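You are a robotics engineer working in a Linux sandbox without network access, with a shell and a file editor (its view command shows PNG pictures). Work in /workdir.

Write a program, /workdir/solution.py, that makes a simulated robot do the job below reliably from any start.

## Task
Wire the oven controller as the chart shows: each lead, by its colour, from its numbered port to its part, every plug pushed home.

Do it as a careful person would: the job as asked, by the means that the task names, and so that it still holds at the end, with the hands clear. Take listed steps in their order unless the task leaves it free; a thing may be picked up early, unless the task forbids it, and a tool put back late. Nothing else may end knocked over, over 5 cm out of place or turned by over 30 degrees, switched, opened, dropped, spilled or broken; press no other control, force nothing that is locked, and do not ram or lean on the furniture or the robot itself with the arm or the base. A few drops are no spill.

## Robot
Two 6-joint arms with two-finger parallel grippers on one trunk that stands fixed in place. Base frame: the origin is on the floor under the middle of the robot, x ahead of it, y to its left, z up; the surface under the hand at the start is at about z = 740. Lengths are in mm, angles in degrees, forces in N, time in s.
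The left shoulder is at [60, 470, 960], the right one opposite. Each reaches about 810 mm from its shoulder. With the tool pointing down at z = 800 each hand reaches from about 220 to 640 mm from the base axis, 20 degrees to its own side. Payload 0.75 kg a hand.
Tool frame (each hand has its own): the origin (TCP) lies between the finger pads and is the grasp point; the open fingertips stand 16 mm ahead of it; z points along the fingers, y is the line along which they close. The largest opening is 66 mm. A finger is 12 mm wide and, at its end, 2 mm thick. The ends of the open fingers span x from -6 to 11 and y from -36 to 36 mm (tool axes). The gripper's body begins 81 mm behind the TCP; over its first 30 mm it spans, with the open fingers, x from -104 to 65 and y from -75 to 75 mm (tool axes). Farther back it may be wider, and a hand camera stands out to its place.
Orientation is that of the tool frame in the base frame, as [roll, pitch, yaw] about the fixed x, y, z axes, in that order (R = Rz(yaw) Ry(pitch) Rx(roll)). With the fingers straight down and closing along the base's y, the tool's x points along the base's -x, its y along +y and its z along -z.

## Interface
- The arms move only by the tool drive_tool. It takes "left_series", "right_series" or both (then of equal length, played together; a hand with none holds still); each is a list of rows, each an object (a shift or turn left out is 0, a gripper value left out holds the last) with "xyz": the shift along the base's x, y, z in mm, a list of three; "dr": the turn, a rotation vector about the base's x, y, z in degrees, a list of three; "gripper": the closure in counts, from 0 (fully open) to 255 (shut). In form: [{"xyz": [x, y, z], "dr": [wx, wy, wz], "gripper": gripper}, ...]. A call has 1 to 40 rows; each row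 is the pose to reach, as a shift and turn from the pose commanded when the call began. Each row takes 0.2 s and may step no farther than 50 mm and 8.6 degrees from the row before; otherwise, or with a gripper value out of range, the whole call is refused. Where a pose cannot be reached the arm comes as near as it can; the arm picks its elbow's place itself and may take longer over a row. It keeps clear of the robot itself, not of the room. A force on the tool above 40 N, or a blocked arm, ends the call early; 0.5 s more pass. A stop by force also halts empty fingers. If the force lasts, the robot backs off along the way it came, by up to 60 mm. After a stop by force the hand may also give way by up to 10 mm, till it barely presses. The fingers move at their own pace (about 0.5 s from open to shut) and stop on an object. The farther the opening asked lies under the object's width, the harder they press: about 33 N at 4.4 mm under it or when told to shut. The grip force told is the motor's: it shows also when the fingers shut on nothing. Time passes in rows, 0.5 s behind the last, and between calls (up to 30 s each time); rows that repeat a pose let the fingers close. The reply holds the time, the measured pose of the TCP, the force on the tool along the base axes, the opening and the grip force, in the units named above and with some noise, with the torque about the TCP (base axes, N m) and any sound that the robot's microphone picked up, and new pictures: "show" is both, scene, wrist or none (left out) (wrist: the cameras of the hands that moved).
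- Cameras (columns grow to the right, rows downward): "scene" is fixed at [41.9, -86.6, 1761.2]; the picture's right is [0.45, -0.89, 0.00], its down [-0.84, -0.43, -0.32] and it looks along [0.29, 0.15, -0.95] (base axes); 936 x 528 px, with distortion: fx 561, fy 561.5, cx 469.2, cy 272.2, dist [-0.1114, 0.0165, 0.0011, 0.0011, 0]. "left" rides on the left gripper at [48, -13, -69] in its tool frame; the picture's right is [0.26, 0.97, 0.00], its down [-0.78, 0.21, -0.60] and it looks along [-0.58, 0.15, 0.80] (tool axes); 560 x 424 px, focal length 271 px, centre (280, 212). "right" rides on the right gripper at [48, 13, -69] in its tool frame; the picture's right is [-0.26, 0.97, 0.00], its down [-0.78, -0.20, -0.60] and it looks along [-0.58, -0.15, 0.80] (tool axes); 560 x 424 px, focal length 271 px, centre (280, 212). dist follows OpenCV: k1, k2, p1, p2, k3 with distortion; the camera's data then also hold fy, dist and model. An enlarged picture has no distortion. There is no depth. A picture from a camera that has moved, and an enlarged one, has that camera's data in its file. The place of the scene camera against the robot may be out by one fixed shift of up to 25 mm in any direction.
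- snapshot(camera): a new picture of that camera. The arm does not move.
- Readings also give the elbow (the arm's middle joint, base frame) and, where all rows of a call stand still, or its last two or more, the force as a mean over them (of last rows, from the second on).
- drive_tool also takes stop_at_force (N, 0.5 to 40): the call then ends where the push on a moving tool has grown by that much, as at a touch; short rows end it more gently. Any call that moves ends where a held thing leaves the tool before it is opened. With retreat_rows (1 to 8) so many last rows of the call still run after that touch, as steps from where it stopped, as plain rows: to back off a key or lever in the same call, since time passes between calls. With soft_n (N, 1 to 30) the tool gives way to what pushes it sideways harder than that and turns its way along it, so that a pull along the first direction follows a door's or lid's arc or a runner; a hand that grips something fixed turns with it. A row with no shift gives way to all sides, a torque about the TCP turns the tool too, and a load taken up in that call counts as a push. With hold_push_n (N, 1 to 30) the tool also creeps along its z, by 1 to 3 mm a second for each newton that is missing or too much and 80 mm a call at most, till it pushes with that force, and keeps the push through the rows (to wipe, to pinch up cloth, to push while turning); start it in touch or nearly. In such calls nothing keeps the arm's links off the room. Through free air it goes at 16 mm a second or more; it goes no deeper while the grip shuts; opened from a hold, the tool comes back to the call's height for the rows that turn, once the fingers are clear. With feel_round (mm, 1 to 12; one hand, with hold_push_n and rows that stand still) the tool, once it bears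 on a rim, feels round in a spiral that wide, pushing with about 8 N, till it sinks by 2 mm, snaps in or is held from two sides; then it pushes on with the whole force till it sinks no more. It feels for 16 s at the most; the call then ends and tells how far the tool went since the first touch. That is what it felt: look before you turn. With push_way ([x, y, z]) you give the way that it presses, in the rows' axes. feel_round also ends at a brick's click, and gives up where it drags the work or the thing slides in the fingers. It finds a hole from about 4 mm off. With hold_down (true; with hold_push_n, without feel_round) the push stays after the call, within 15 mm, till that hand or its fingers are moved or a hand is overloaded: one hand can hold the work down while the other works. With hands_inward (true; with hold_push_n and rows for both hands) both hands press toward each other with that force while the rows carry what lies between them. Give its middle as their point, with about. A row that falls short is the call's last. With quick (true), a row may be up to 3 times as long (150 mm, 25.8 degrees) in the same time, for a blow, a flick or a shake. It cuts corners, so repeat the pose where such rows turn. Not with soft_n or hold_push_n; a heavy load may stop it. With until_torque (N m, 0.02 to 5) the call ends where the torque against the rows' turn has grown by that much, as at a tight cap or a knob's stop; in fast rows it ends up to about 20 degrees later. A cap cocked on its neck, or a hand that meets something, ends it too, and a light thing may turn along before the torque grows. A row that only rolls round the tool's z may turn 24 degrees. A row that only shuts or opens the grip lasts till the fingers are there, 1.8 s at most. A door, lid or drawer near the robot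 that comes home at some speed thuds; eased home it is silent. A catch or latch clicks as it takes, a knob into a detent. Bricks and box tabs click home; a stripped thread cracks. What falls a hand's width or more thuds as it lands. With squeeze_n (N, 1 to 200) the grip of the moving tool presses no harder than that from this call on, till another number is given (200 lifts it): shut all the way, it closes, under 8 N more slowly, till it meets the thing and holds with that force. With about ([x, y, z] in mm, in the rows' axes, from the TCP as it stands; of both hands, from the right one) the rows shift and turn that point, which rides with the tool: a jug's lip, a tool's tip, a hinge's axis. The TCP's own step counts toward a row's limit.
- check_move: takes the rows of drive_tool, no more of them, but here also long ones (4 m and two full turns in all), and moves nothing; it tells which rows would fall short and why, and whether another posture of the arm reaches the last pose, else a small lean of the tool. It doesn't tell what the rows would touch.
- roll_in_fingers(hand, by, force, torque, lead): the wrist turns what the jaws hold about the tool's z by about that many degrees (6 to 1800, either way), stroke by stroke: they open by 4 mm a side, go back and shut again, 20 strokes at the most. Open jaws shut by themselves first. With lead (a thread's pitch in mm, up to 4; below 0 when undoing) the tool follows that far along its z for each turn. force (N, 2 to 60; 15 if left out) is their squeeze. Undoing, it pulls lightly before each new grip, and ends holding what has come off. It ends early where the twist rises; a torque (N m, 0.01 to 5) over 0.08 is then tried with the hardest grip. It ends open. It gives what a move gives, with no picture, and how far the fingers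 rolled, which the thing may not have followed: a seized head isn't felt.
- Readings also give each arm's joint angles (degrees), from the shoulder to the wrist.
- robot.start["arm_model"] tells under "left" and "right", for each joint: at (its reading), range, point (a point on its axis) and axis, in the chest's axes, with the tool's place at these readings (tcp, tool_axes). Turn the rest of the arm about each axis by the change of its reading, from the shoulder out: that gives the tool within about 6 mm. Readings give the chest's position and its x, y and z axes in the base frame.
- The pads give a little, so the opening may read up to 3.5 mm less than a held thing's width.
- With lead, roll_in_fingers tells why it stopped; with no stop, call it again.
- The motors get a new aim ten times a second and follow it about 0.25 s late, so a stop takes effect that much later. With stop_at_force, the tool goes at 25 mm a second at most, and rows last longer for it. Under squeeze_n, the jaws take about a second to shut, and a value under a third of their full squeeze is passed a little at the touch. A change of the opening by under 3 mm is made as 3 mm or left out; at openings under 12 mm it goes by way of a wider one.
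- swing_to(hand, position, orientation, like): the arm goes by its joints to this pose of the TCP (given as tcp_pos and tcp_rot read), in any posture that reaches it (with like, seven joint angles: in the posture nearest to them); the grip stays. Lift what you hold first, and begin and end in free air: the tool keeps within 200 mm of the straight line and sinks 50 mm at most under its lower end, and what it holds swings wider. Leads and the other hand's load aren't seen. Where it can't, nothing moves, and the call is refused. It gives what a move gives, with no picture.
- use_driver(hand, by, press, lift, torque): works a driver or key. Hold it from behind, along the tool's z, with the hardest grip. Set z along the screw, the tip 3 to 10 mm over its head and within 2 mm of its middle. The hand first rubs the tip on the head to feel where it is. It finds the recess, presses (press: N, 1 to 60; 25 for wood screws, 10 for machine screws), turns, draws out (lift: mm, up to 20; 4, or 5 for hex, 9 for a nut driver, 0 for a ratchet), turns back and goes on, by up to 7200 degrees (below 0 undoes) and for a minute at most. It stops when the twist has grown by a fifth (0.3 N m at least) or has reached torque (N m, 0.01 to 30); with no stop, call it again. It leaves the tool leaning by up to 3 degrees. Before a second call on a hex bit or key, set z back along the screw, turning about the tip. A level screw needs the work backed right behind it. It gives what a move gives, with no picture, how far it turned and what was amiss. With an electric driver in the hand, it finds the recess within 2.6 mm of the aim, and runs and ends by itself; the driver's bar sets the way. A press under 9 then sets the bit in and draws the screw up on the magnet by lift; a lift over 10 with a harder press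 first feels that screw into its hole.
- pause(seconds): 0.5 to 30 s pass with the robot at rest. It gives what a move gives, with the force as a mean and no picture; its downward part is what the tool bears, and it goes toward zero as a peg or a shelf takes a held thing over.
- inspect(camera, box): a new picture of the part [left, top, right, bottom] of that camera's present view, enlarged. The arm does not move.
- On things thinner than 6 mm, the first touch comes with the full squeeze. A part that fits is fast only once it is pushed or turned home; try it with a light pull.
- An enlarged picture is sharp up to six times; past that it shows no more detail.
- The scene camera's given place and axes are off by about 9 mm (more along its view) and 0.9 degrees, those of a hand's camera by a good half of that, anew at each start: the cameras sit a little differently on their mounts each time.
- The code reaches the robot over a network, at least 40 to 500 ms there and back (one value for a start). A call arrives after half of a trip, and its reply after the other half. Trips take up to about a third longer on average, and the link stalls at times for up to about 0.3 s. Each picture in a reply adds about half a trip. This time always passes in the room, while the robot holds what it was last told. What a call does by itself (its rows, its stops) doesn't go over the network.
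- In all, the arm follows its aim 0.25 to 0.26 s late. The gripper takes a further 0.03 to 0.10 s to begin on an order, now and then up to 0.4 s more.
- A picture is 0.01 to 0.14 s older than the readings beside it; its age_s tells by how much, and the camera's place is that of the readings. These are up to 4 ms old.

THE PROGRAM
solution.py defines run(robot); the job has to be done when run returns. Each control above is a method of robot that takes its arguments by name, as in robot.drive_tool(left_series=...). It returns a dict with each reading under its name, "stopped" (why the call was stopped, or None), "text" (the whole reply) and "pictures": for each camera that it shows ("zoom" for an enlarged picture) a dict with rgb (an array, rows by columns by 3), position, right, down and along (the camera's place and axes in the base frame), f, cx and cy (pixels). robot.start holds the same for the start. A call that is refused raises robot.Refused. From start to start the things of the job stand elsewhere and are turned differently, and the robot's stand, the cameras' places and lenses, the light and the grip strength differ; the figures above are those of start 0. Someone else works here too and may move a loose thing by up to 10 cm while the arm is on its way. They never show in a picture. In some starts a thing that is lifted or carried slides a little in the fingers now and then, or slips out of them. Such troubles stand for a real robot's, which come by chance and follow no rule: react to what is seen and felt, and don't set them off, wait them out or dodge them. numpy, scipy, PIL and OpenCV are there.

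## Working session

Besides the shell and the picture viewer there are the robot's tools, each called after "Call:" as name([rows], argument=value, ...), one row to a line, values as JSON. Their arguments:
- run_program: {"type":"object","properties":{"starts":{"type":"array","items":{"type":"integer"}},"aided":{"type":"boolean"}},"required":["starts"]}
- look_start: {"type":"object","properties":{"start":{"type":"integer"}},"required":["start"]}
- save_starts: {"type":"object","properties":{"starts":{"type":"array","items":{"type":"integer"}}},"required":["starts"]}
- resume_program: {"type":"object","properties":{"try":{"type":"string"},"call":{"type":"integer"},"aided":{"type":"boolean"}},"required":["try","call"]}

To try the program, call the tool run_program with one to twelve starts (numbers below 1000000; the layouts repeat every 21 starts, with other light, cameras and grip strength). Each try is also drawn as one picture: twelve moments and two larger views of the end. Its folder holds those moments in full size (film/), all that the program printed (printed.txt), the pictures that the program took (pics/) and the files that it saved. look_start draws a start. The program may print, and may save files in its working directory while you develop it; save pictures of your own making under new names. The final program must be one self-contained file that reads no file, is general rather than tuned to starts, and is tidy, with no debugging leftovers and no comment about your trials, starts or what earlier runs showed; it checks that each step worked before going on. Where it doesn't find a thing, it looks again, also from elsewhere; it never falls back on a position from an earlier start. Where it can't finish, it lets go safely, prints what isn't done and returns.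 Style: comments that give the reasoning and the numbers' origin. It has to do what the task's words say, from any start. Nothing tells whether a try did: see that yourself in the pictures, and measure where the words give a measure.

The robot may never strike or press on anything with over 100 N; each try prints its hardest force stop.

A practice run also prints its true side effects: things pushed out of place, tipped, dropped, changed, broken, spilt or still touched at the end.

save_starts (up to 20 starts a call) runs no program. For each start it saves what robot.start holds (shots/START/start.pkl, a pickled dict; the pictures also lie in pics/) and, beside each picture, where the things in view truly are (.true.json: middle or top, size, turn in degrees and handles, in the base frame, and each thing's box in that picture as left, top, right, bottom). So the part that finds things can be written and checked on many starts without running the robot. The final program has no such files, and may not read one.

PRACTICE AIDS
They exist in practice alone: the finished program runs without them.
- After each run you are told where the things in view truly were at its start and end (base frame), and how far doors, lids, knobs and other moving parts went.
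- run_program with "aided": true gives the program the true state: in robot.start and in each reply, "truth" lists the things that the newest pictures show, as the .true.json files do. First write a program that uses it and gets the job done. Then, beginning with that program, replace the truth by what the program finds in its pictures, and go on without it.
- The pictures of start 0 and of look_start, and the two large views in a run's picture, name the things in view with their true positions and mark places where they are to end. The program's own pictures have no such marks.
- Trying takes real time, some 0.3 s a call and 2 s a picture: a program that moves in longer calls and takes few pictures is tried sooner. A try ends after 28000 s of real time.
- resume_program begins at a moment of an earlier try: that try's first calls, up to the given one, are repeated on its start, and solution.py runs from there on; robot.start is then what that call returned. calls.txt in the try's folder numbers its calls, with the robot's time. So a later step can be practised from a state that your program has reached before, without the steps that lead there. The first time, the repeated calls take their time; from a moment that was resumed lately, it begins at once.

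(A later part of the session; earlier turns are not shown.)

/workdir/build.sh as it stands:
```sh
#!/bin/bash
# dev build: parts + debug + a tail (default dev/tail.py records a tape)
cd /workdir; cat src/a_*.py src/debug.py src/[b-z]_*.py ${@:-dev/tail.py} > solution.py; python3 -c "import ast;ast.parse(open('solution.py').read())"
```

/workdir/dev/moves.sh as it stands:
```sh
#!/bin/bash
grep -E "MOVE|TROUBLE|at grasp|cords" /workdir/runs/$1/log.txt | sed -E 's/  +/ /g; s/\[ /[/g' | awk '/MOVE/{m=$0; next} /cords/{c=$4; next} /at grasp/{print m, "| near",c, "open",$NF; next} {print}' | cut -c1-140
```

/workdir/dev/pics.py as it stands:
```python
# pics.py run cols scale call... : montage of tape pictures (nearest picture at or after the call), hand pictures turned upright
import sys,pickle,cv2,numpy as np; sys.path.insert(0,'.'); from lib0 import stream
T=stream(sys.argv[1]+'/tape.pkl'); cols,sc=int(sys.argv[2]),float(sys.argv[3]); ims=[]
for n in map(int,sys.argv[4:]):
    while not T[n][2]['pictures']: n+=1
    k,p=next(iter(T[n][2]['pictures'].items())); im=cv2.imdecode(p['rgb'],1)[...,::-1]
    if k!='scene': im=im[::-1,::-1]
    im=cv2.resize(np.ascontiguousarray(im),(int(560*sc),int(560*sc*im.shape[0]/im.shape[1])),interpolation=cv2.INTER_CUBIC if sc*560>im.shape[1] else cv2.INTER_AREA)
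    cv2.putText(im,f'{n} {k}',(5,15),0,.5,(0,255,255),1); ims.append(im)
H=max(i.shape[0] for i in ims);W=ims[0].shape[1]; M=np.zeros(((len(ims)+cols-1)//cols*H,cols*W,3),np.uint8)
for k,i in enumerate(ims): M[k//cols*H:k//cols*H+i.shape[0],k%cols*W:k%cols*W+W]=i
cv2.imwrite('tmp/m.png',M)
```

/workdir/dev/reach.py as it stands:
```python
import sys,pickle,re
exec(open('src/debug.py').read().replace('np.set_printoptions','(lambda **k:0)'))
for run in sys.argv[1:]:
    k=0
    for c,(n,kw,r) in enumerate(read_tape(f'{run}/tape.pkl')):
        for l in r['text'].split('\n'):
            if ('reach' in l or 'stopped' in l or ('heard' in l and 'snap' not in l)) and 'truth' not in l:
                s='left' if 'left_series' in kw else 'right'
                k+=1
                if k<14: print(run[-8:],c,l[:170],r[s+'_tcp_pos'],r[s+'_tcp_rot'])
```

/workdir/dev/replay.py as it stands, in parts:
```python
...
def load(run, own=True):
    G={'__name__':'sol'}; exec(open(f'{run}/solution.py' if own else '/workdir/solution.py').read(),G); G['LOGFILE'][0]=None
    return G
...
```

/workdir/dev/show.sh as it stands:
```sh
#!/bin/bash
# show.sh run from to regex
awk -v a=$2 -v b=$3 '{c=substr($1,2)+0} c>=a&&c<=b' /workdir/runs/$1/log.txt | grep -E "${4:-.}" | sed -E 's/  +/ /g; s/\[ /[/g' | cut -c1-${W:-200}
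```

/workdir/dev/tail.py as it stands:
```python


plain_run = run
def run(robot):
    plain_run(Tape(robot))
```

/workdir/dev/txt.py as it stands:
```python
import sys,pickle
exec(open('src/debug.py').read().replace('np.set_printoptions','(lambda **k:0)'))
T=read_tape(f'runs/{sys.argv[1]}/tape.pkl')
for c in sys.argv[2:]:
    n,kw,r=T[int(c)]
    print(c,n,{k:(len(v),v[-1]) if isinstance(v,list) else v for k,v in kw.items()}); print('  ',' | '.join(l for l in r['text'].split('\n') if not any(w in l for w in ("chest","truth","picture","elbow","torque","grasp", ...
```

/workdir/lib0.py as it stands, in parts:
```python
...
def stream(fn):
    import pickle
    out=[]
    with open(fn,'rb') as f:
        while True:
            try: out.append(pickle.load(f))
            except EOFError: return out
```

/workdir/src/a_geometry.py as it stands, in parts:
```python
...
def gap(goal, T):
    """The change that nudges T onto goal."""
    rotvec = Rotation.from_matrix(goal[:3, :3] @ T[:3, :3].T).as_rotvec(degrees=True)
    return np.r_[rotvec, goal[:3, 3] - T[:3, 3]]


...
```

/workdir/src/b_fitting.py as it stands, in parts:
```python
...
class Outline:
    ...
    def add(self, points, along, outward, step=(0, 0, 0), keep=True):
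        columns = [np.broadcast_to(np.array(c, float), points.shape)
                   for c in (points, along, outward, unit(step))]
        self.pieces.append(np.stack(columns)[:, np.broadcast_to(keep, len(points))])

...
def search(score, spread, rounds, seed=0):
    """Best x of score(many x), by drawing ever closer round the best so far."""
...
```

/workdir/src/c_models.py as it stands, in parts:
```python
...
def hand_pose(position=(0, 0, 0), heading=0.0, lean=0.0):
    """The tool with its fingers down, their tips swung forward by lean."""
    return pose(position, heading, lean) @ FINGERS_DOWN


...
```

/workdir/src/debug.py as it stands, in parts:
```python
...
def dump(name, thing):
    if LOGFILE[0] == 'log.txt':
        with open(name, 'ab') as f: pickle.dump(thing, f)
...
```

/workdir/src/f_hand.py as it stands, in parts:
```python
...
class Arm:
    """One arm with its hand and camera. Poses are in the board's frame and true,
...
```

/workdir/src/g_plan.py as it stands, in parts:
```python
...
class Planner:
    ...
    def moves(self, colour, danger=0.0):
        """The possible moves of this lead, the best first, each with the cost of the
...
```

View /workdir/tmp/m.png

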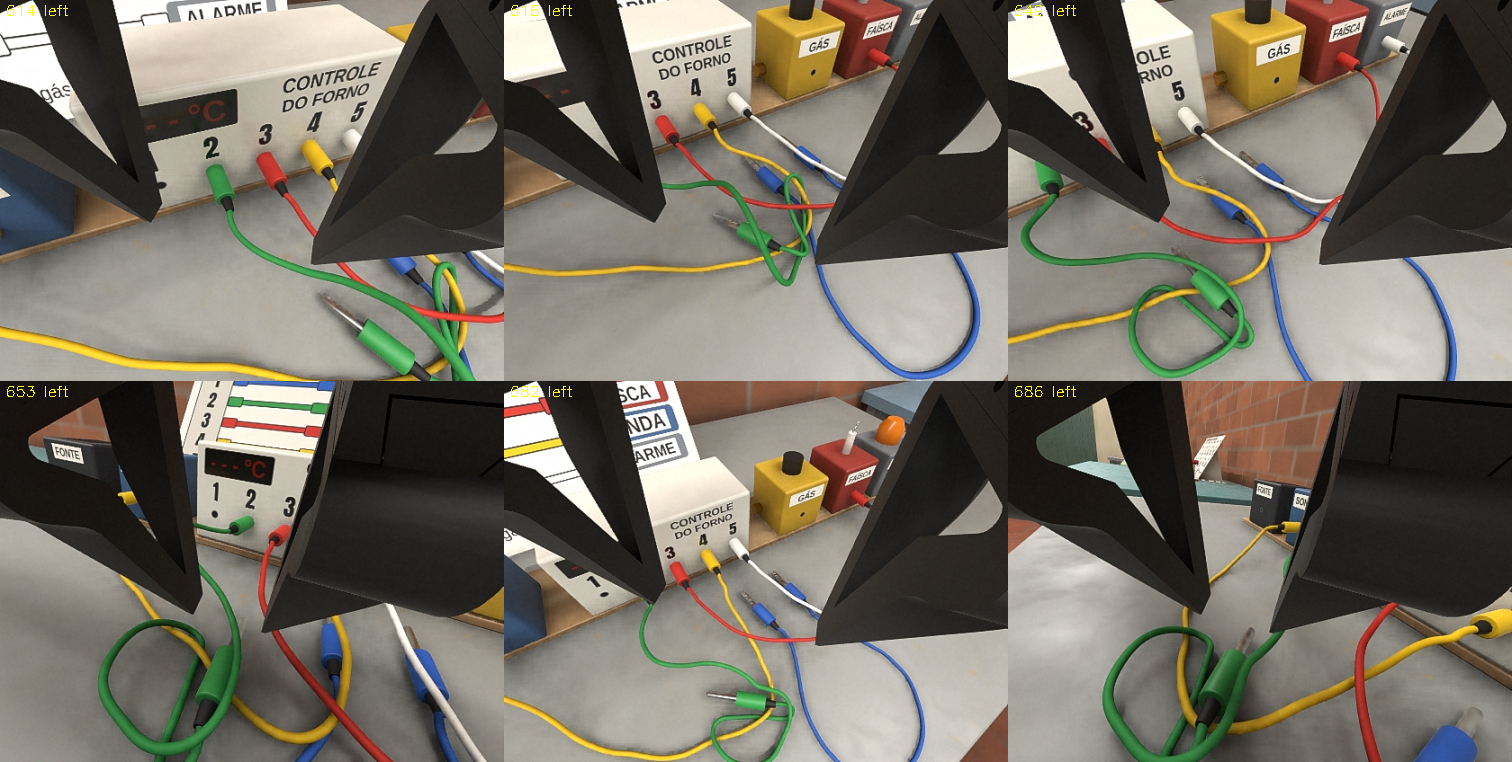

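```bash
cd /workdir; W=330 dev/show.sh 012_start4 236 241 "plugs|blob|TROUBLE" | head -8;  W=330 dev/show.sh 012_start7 112 116 "plugs|blob|TROUBLE" | head; dev/moves.sh 012_start3 | tail -16; dev/moves.sh 012_start7 | tail -14;  python3 dev/pics.py runs/012_start3 3 0.9 622 630 650 686 797 805 
```

```text
[241 290s] blob blue [-103.9 -68.08 33.31] 1.7 [-1.42 -0.43 -0.47 -5.58 -1.1 ] 93 0.9
[241 290s] blob blue [-78.95 -112.8 27.65] 1.7 [-1.5 -1.4 -0.64 0.77 -0.68] 84 0.82
[241 290s] blob yellow [-34.81 -15.96 174. ] 1.23 [0.53 0.5 -0.09 -7.39 0.06] 22 0.29
[241 290s] blob white [7.01 -70.58 0.61] 1.2 [-1.42 -0.91 0.13 -2.48 0.68] 55 0.54
[241 290s] plugs b[-105. -69. 28.] b[-80. -115. 28.] w[-5. -70. -175.] w[-198. -125. -65.] r[-41. 272. -35.] r[-70. 228. -37.] g[-50. -391. 7.] g[-56. -338. 13.]
[241 290s] TROUBLE neither hand can get at the white plugs
[241 290s] TROUBLE neither hand can get at the white plugs
[241 290s] TROUBLE neither hand can get at the white plugs
[116 138s] blob blue [-155.54 -25.44 -16.83] 1.27 [-0.96 1.23 -0.63 -3.97 2.41] 65 0.72
[116 138s] blob yellow [-49.22 -186.82 -22.01] 1.7 [-2.84 0.36 -0.91 -2.26 -2.27] 92 0.91
[116 138s] blob white [-1.6 -70. 175.02] 1.2 [-0.5 1.41 0.05 2.99 0.03] 40 0.44
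[116 138s] plugs b[-156. -24. -21.] y[-52. -185. -24.] w[-3. -67. -176.] r[-62. 251. 32.] w[-194. -139. -51.] g[-80. -358. 9.] g[-89. -307. 10.] b[-113. 42. -30.] y[-73. -232. -24.] r[-90. 295. 31.]
[116 138s] TROUBLE the plug in port 5 does not go home
[116 138s] TROUBLE neither hand can get at the white plugs
[116 138s] TROUBLE neither hand can get at the white plugs
[554 731s] MOVE red [-42.58 -226.24 -24.99] right (20, 0) FAISCA 1.64 None | near True open 12.5
[618 811s] MOVE white [-146.34 -10.52 -55.7 ] left (20, 0) [-200. -116. 0.] 6.17 None | near True open 12.5
[648 852s] TROUBLE the white plug does not sit well in the fingers
[652 857s] MOVE white [-155.22 -0.86 -50.43] left (15, 0) [-200. -116. 0.] 6.23 None | near True open 12.5
[681 896s] TROUBLE the white plug does not sit well in the fingers
[685 900s] MOVE white [-160.1 5.38 -39.53] left (25, 0) [-200. -116. -25.] 6.17 None | near True open 12.5
[718 941s] MOVE white [-79.43 99.85 14.1 ] left (30, 0) port 5 2.97 None | near False open 12.5
[795 1029s] TROUBLE the white plug does not enter port 5
[803 1046s] MOVE white [-45.64 62.69 4.23] left (30, 0) port 5 3.88 None | near True open 0.0
[813 1060s] TROUBLE the fingers closed to 0.0 mm, not on the white barrel
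[817 1066s] MOVE white [-44.08 61.63 3.49] left (30, 0) port 5 4.68 None | near True open 0.0
[827 1080s] TROUBLE the fingers closed to 0.0 mm, not on the white barrel
[831 1086s] MOVE white [-43.69 61.77 2.03] left (25, 0) port 5 5.05 None | near True open 0.0
[841 1104s] TROUBLE the fingers closed to 0.0 mm, not on the white barrel
[845 1110s] MOVE white [-43.52 58.49 0.54] left (30, 0) port 5 4.97 None | near True open 0.0
[854 1123s] TROUBLE the fingers closed to 0.0 mm, not on the white barrel
[172 209s] MOVE yellow [-176.46 108.3 64.66] left (25, 0) SONDA 1.02 None | near True open 12.7
[257 308s] MOVE blue [-160.03 -64.31 -16.47] right (25, 0) GAS 0.01 None | near False open 0.0
[267 321s] TROUBLE the fingers closed to 0.0 mm, not on the blue barrel
[271 327s] MOVE blue [-160.26 -63.81 -16.82] right (20, 0) GAS 0.07 None | near False open 12.4
[309 372s] MOVE blue [-142.48 -56.27 -18.83] left (30, 0) port 1 0.09 None | near True open 12.4
[365 432s] MOVE red [-62.2 250.31 30.12] left (8, 0) [-200. -4. 25.] 6.07 None | near False open 12.4
[383 457s] MOVE red [-112.7 258.42 44.48] left (30, 0) port 3 2.35 None | near False open 12.4
[421 503s] MOVE green [-89.34 -307. 9.83] right (8, 0) [-200. 60. 0.] 11.2 FAISCA | near True open 12.4
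[465 550s] MOVE red [-191.87 3.87 -21.28] right (20, 0) FAISCA 0.54 None | near True open 12.7
[476 566s] TROUBLE the right hand was held back
[477 569s] TROUBLE the right hand was held back
[478 570s] TROUBLE the right hand was held back
[479 572s] TROUBLE the right hand was held back
[480 573s] TROUBLE the right hand was held back
```

View /workdir/tmp/m.png

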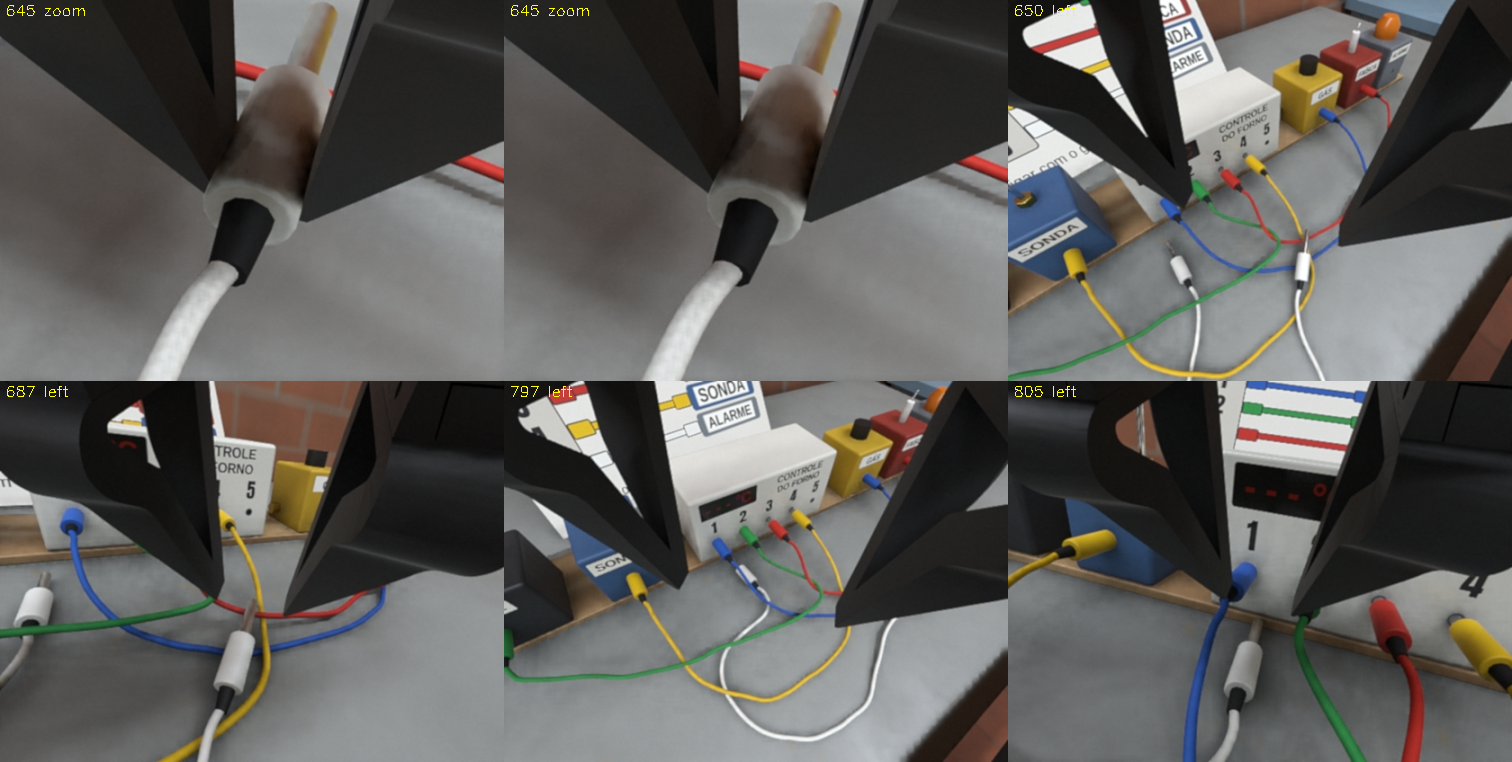

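```bash
cd /workdir
cat > dev/x6.py <<'E'


def run(robot):
    out=[]
    arm=Arm(robot,'left')
    for lean in (0,15,30,45):
      for heading in (-90,-60,-30,0,30,60):
        for y in (-120,-60,0,60,120,200,300):
          for z in (752,860):
            xs=list(range(340,139,-10))
            rows=[]
            for x in xs:
                ch=gap(hand_pose((x,y,z),heading,lean),arm.told)
                rows.append({'xyz':ch[3:].tolist(),'dr':ch[:3].tolist()})
            try: t=robot.check_move(left_series=rows)['text']
            except Exception as e: t='refused '+str(e)
            out.append((lean,heading,y,z,t))
    pickle.dump(out,open('probe.pkl','wb'))
    print(out[5][4][:600])
E
./build.sh dev/x6.py
```

```text
(no output)
```

Call:
run_program(starts=[0], aided=true)

```text
start 0: the program ran to its end; ended at 25 s after 336 calls; force stops 0; side effects: none; picture: runs/013_start0/film.png
truly, at the start (base frame, mm): red lead middle [321.0, 249.0, 744.0]; red plug middle [454.0, 271.0, 747.0], turned -90.0 degrees; red plug middle [443.0, 219.0, 747.0], turned -91.0 degrees; white lead middle [277.0, 137.0, 744.0]; white plug middle [406.0, 162.0, 747.0], turned -88.0 degrees; white plug middle [407.0, 108.0, 747.0], turned -93.0 degrees; blue lead middle [330.0, -5.0, 743.0]; blue plug middle [455.0, -54.0, 747.0], turned -118.0 degrees; blue plug middle [423.0, -89.0, 747.0], turned -123.0 degrees; yellow lead middle [301.0, -227.0, 743.0]; yellow plug middle [413.0, -156.0, 747.0], turned -69.0 degrees; yellow plug middle [432.0, -204.0, 747.0], turned -69.0 degrees; green lead middle [283.0, -357.0, 743.0]; green plug middle [382.0, -271.0, 747.0], turned -60.0 degrees; green plug middle [407.0, -316.0, 747.0], turned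 -60.0 degrees
truly, at the end (base frame, mm): red lead middle [321.0, 249.0, 744.0]; red plug middle [454.0, 271.0, 747.0], turned -90.0 degrees; red plug middle [443.0, 219.0, 747.0], turned -91.0 degrees; white lead middle [277.0, 137.0, 744.0]; white plug middle [406.0, 162.0, 747.0], turned -88.0 degrees; white plug middle [407.0, 108.0, 747.0], turned -93.0 degrees; blue lead middle [330.0, -5.0, 743.0]; blue plug middle [455.0, -54.0, 747.0], turned -118.0 degrees; blue plug middle [423.0, -89.0, 747.0], turned -123.0 degrees; yellow lead middle [301.0, -227.0, 743.0]; yellow plug middle [413.0, -156.0, 747.0], turned -69.0 degrees; yellow plug middle [432.0, -204.0, 747.0], turned -69.0 degrees; green lead middle [283.0, -357.0, 743.0]; green plug middle [382.0, -271.0, 747.0], turned -60.0 degrees; green plug middle [407.0, -316.0, 747.0], turned -60.0 degrees
every row is in reach
```

```bash
cd /workdir; python3 - <<'E'
import pickle,re,numpy as np
O=pickle.load(open('runs/013_start0/probe.pkl','rb'))
print([o for o in O if 'body' in o[4]][3])
kinds=set()
for z in (752,860):
  for lean in (0,15,30,45):
    print('z',z,'lean',lean,end='  ')
    for h in (-90,-60,-30,0,30,60):
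        row=[]
        for o in O:
            if o[:2]==(lean,h) and o[3]==z:
                t=o[4]; m=re.search(r'row (\d+): ([^;]*)',t)
                if m: kinds.add(m[2][:50])
                row.append('.' if not m else str(350-10*int(m[1]))+('' if 'body' in m[2] else '?'))
        print(f'h{h}:',' '.join(row),end=' | ')
    print()
print(kinds)
E
```

```text
(0, -90, 120, 752, "left hand would fall short: row 11, 12, 13, 14, 15, 16, 17, 18, 19, 20, 21 (row 11: the arm would meet the robot's body; short by 11.0 mm and 0.0 degrees; no clear posture reaches the last pose from here)")
z 752 lean 0  h-90: 340? 240 240 240 240 240 240 | h-60: 340? 240 240 240 240 240 240 | h-30: 340? 230 230 230 230 230 230 | h0: 340? 230 230 230 230 230 230 | h30: 340? 230 230 230 230 230 230 | h60: 340? 240 240 240 240 240 240 | 
z 752 lean 15  h-90: 340? 240 240 240 240 240 240 | h-60: 250 250 250 250 250 250 250 | h-30: 340? 250 250 250 250 250 250 | h0: 340? 260 260 250 250 250 260 | h30: 340? 340? 240 240 240 240 240 | h60: 340? 340? 250 250 250 250 250 | 
z 752 lean 30  h-90: 240 240 240 240 240 240 240 | h-60: 260 260 260 270? 260 260 260 | h-30: 260 260 260 260 260 260 340? | h0: 340? 270 270 270 270 270 270 | h30: 340? 340? 260 260 260 260 260 | h60: 340? 340? 340? 270 270 270 270 | 
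z 752 lean 45  h-90: 240 240 240 240 240 240 240? | h-60: 270 340? 340? 270 340? 340? 320? | h-30: 280 290 290 280 280 280 340? | h0: 340? 300 300 310 310 300 320? | h30: 340? 340? 280 290 290 290 290 | h60: 340? 340? 340? 280 280 280 280 | 
z 860 lean 0  h-90: 340? 340? . . . . . | h-60: 340? . . . . . . | h-30: 340? . . . . . . | h0: 340? . . . . . . | h30: 340? . . . . . . | h60: 340? . . . . . . | 
z 860 lean 15  h-90: 340? . . . . . . | h-60: . . . . . . . | h-30: 340? . . . . . . | h0: 340? . . . . . . | h30: 340? 340? . . . . . | h60: 340? 340? . . . . . | 
z 860 lean 30  h-90: . . . . . . . | h-60: . . . . . . . | h-30: . . . . . . . | h0: 340? . . . . . . | h30: 340? 340? . . . . . | h60: 340? 340? . . . . . | 
z 860 lean 45  h-90: . . . . . . 160 | h-60: . . 310? 340? 240? 200? 190 | h-30: . . . . . . 340? | h0: . . . . . . . | h30: 340? 340? . . . . . | h60: 340? 340? 340? . . . . | 
{"the arm would meet the robot's body", 'the arm is stretched', 'joint 2 at its end (1 is at the shoulder)', 'joint 6 at its end (1 is at the shoulder)', 'joint 4, 6 at its end (1 is at the shoulder)', "the arm can't take that pose from this posture"}
```

```bash
cd /workdir; W=170 dev/show.sh 012_start7 257 267 "hover|send|grasp|locate" | sed 's/q \[[^]]*\]//'; echo; W=170 dev/show.sh 012_start3 804 812 "hover|send|grasp|locate"| sed 's/q \[[^]]*\]//'; python3 - <<'E'
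import sys; sys.path.insert(0,'.')
from lib0 import stream
for run,cs,col in (('012_start7',(259,268),'blue plug'),('012_start3',(805,815),'white plug')):
    T=stream(f'runs/{run}/tape.pkl')
    for c in cs:
        while not T[c][2].get('truth') or not T[c][2]['pictures']: c+=1
        print(c,[{k:v for k,v in t.items() if k not in('box','boxes','size')} for t in T[c][2]['truth'] if col in str(t)])
E
python3 dev/pics.py runs/012_start7 3 0.9 257 259 269
```

```text
[257 308s] locate right [0.07 -0.02 0.03 -0.19 0.3 -0.14] 237 0.95 True
[258 312s] send right 15 [-164.63 -63.69 67.67]  lag [0.06 0.96 -0.52 0.88 -0.27 -0.37] F [-3.9 -14. 1.8] 28.1 
[259 312s] locate right [0.24 -0.12 0. 0.07 0.94 1.18] 94 0.95 True
[259 312s] hover [0.38 -0.54 -0.27 -0.48 -0.73] 95 0.96
[260 314s] send right 1 [-164.12 -61.92 69.34]  lag [-0. 0.92 -0.41 1.13 -0.32 -0.71] F [-3.5 -10.2 3.1] 0.0 
[261 315s] send right 4 [-163.77 -66.02 35.34]  lag [-0.11 1.55 -0.56 1.02 -0.29 -0.72] F [1. 3.8 5.1] 0.0 
[262 316s] send right 1 [-163.89 -66.21 34.96]  lag [-0.12 1.48 -0.52 1. -0.37 -0.72] F [-0.1 -1.3 4.9] 28.1 
[263 317s] send right 2 [-163.03 -64.53 31.98]  lag [0.09 1.48 -0.95 1.07 -0.12 -0.71] F [-4.3 -13.7 4.9] 27.8 
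[264 318s] send right 2 [-159.93 -58.09 31.62]  lag [-0.12 2.44 -0.38 1.73 -0.67 -1.26] F [-3.5 -9.3 15.2] 28.1 
[265 319s] send right 1 [-160.17 -56.4 32.09]  lag [-0.24 2.38 -0.17 1.84 -0.65 -1.1 ] F [-1.6 -1.9 13.9] 0.0 
[265 319s] at grasp [1.36 -1.3 0.14 3.84 7.63 13.21] 0.0
[266 320s] send right 1 [-160.06 -56.41 31.59]  lag [-0.23 2.32 -0.16 1.86 -0.6 -1.13] F [0.6 0.8 13.7] 21.9 
[267 321s] send right 4 [-167.58 -53.63 70.86]  lag [-0.12 -1.57 0.16 0.93 -0.6 -0.41] F [0.7 -1.2 -7.8] 21.9 

[804 1049s] send left 11 [-54.07 60.41 66.7 ]  lag [0.15 1.2 -0.68 0.15 0.51 0.45] F [-8.2 13.2 3.4] 28.1 
[805 1049s] locate left [0.03 -0.09 -0.12 0. 0.22 0.56] 98 0.88 True
[805 1049s] hover [-0.08 0.58 0.51 1.29 2.42] 95 0.98
[806 1051s] send left 1 [-53.03 59.44 67.9 ]  lag [0.15 1.14 -0.54 0.37 0.67 -0.01] F [-4.1 6.5 3.5] 0.0 
[807 1052s] send left 4 [-51.06 63.06 34.29]  lag [-0.05 1.17 -0.55 0.12 -0.11 0.13] F [-9.9 12.3 5.8] 0.0 
[808 1054s] send left 1 [-50.88 60.1 34.9 ]  lag [-0.21 1.11 -0.41 0.48 0.29 0.03] F [-6.2 7.5 3.3] 24.9 
[809 1055s] send left 2 [-50.73 59.98 33.98]  lag [-0.3 1.43 0.2 0.46 0.22 0.16] F [2.1 -5.2 4.9] 24.9 
[810 1056s] send left 2 [-48.94 59.11 31.78]  lag [-0.44 2.56 -0.65 0.68 -0.09 -0.03] F [-13.4 13. 17.7] 24.9 
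[811 1057s] send left 1 [-48.23 57.23 32.31]  lag [-0.57 2.47 -0.5 1.24 0.11 -0.52] F [-8.9 9.1 14.4] 0.0 
[811 1057s] at grasp [-0.99 -1.45 -0.27 3.06 -5.76 13.51] 0.0
[812 1058s] send left 1 [-47.19 58.84 30.17]  lag [-0.33 2.25 -0.48 1.08 0.23 -0.55] F [-7.6 5.7 13.8] 19.7 
259 [{'name': 'blue plug', 'centre': [346.0, -33.0, 747.0], 'yaw': -116.0, 'tilt': 88, 'foot_top_z': [738.0, 756.0]}, {'name': 'blue plug', 'centre': [344.0, -48.0, 747.0], 'yaw': -107.0, 'tilt': 90, 'foot_top_z': [740.0, 754.0]}]
269 [{'name': 'blue plug', 'centre': [348.0, -29.0, 747.0], 'yaw': -116.0, 'tilt': 88, 'foot_top_z': [739.0, 755.0]}, {'name': 'blue plug', 'centre': [344.0, -47.0, 747.0], 'yaw': -107.0, 'tilt': 90, 'foot_top_z': [740.0, 754.0]}]
805 [{'name': 'white plug', 'centre': [459.0, 84.0, 747.0], 'yaw': 96.0, 'tilt': 90, 'foot_top_z': [738.0, 756.0]}]
815 [{'name': 'white plug', 'centre': [301.0, -87.0, 747.0], 'yaw': -1.0, 'tilt': 90, 'foot_top_z': [740.0, 754.0]}, {'name': 'white plug', 'centre': [461.0, 82.0, 747.0], 'yaw': 93.0, 'tilt': 90, 'foot_top_z': [738.0, 756.0]}]
```

View /workdir/tmp/m.png

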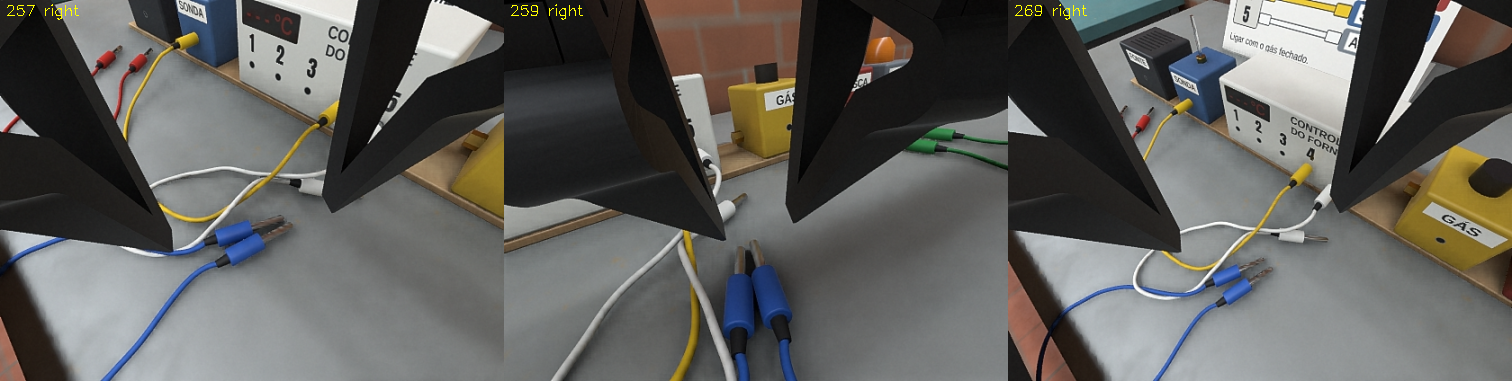

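```bash
cd /workdir && ./build.sh && wc -l src/*.py solution.py
```

```text
    89 src/a_geometry.py
   159 src/b_fitting.py
   265 src/c_models.py
   146 src/d_arms.py
    47 src/debug.py
   194 src/e_seeing.py
   175 src/f_hand.py
   226 src/g_plan.py
   324 src/h_job.py
  1630 solution.py
  3255 total
```

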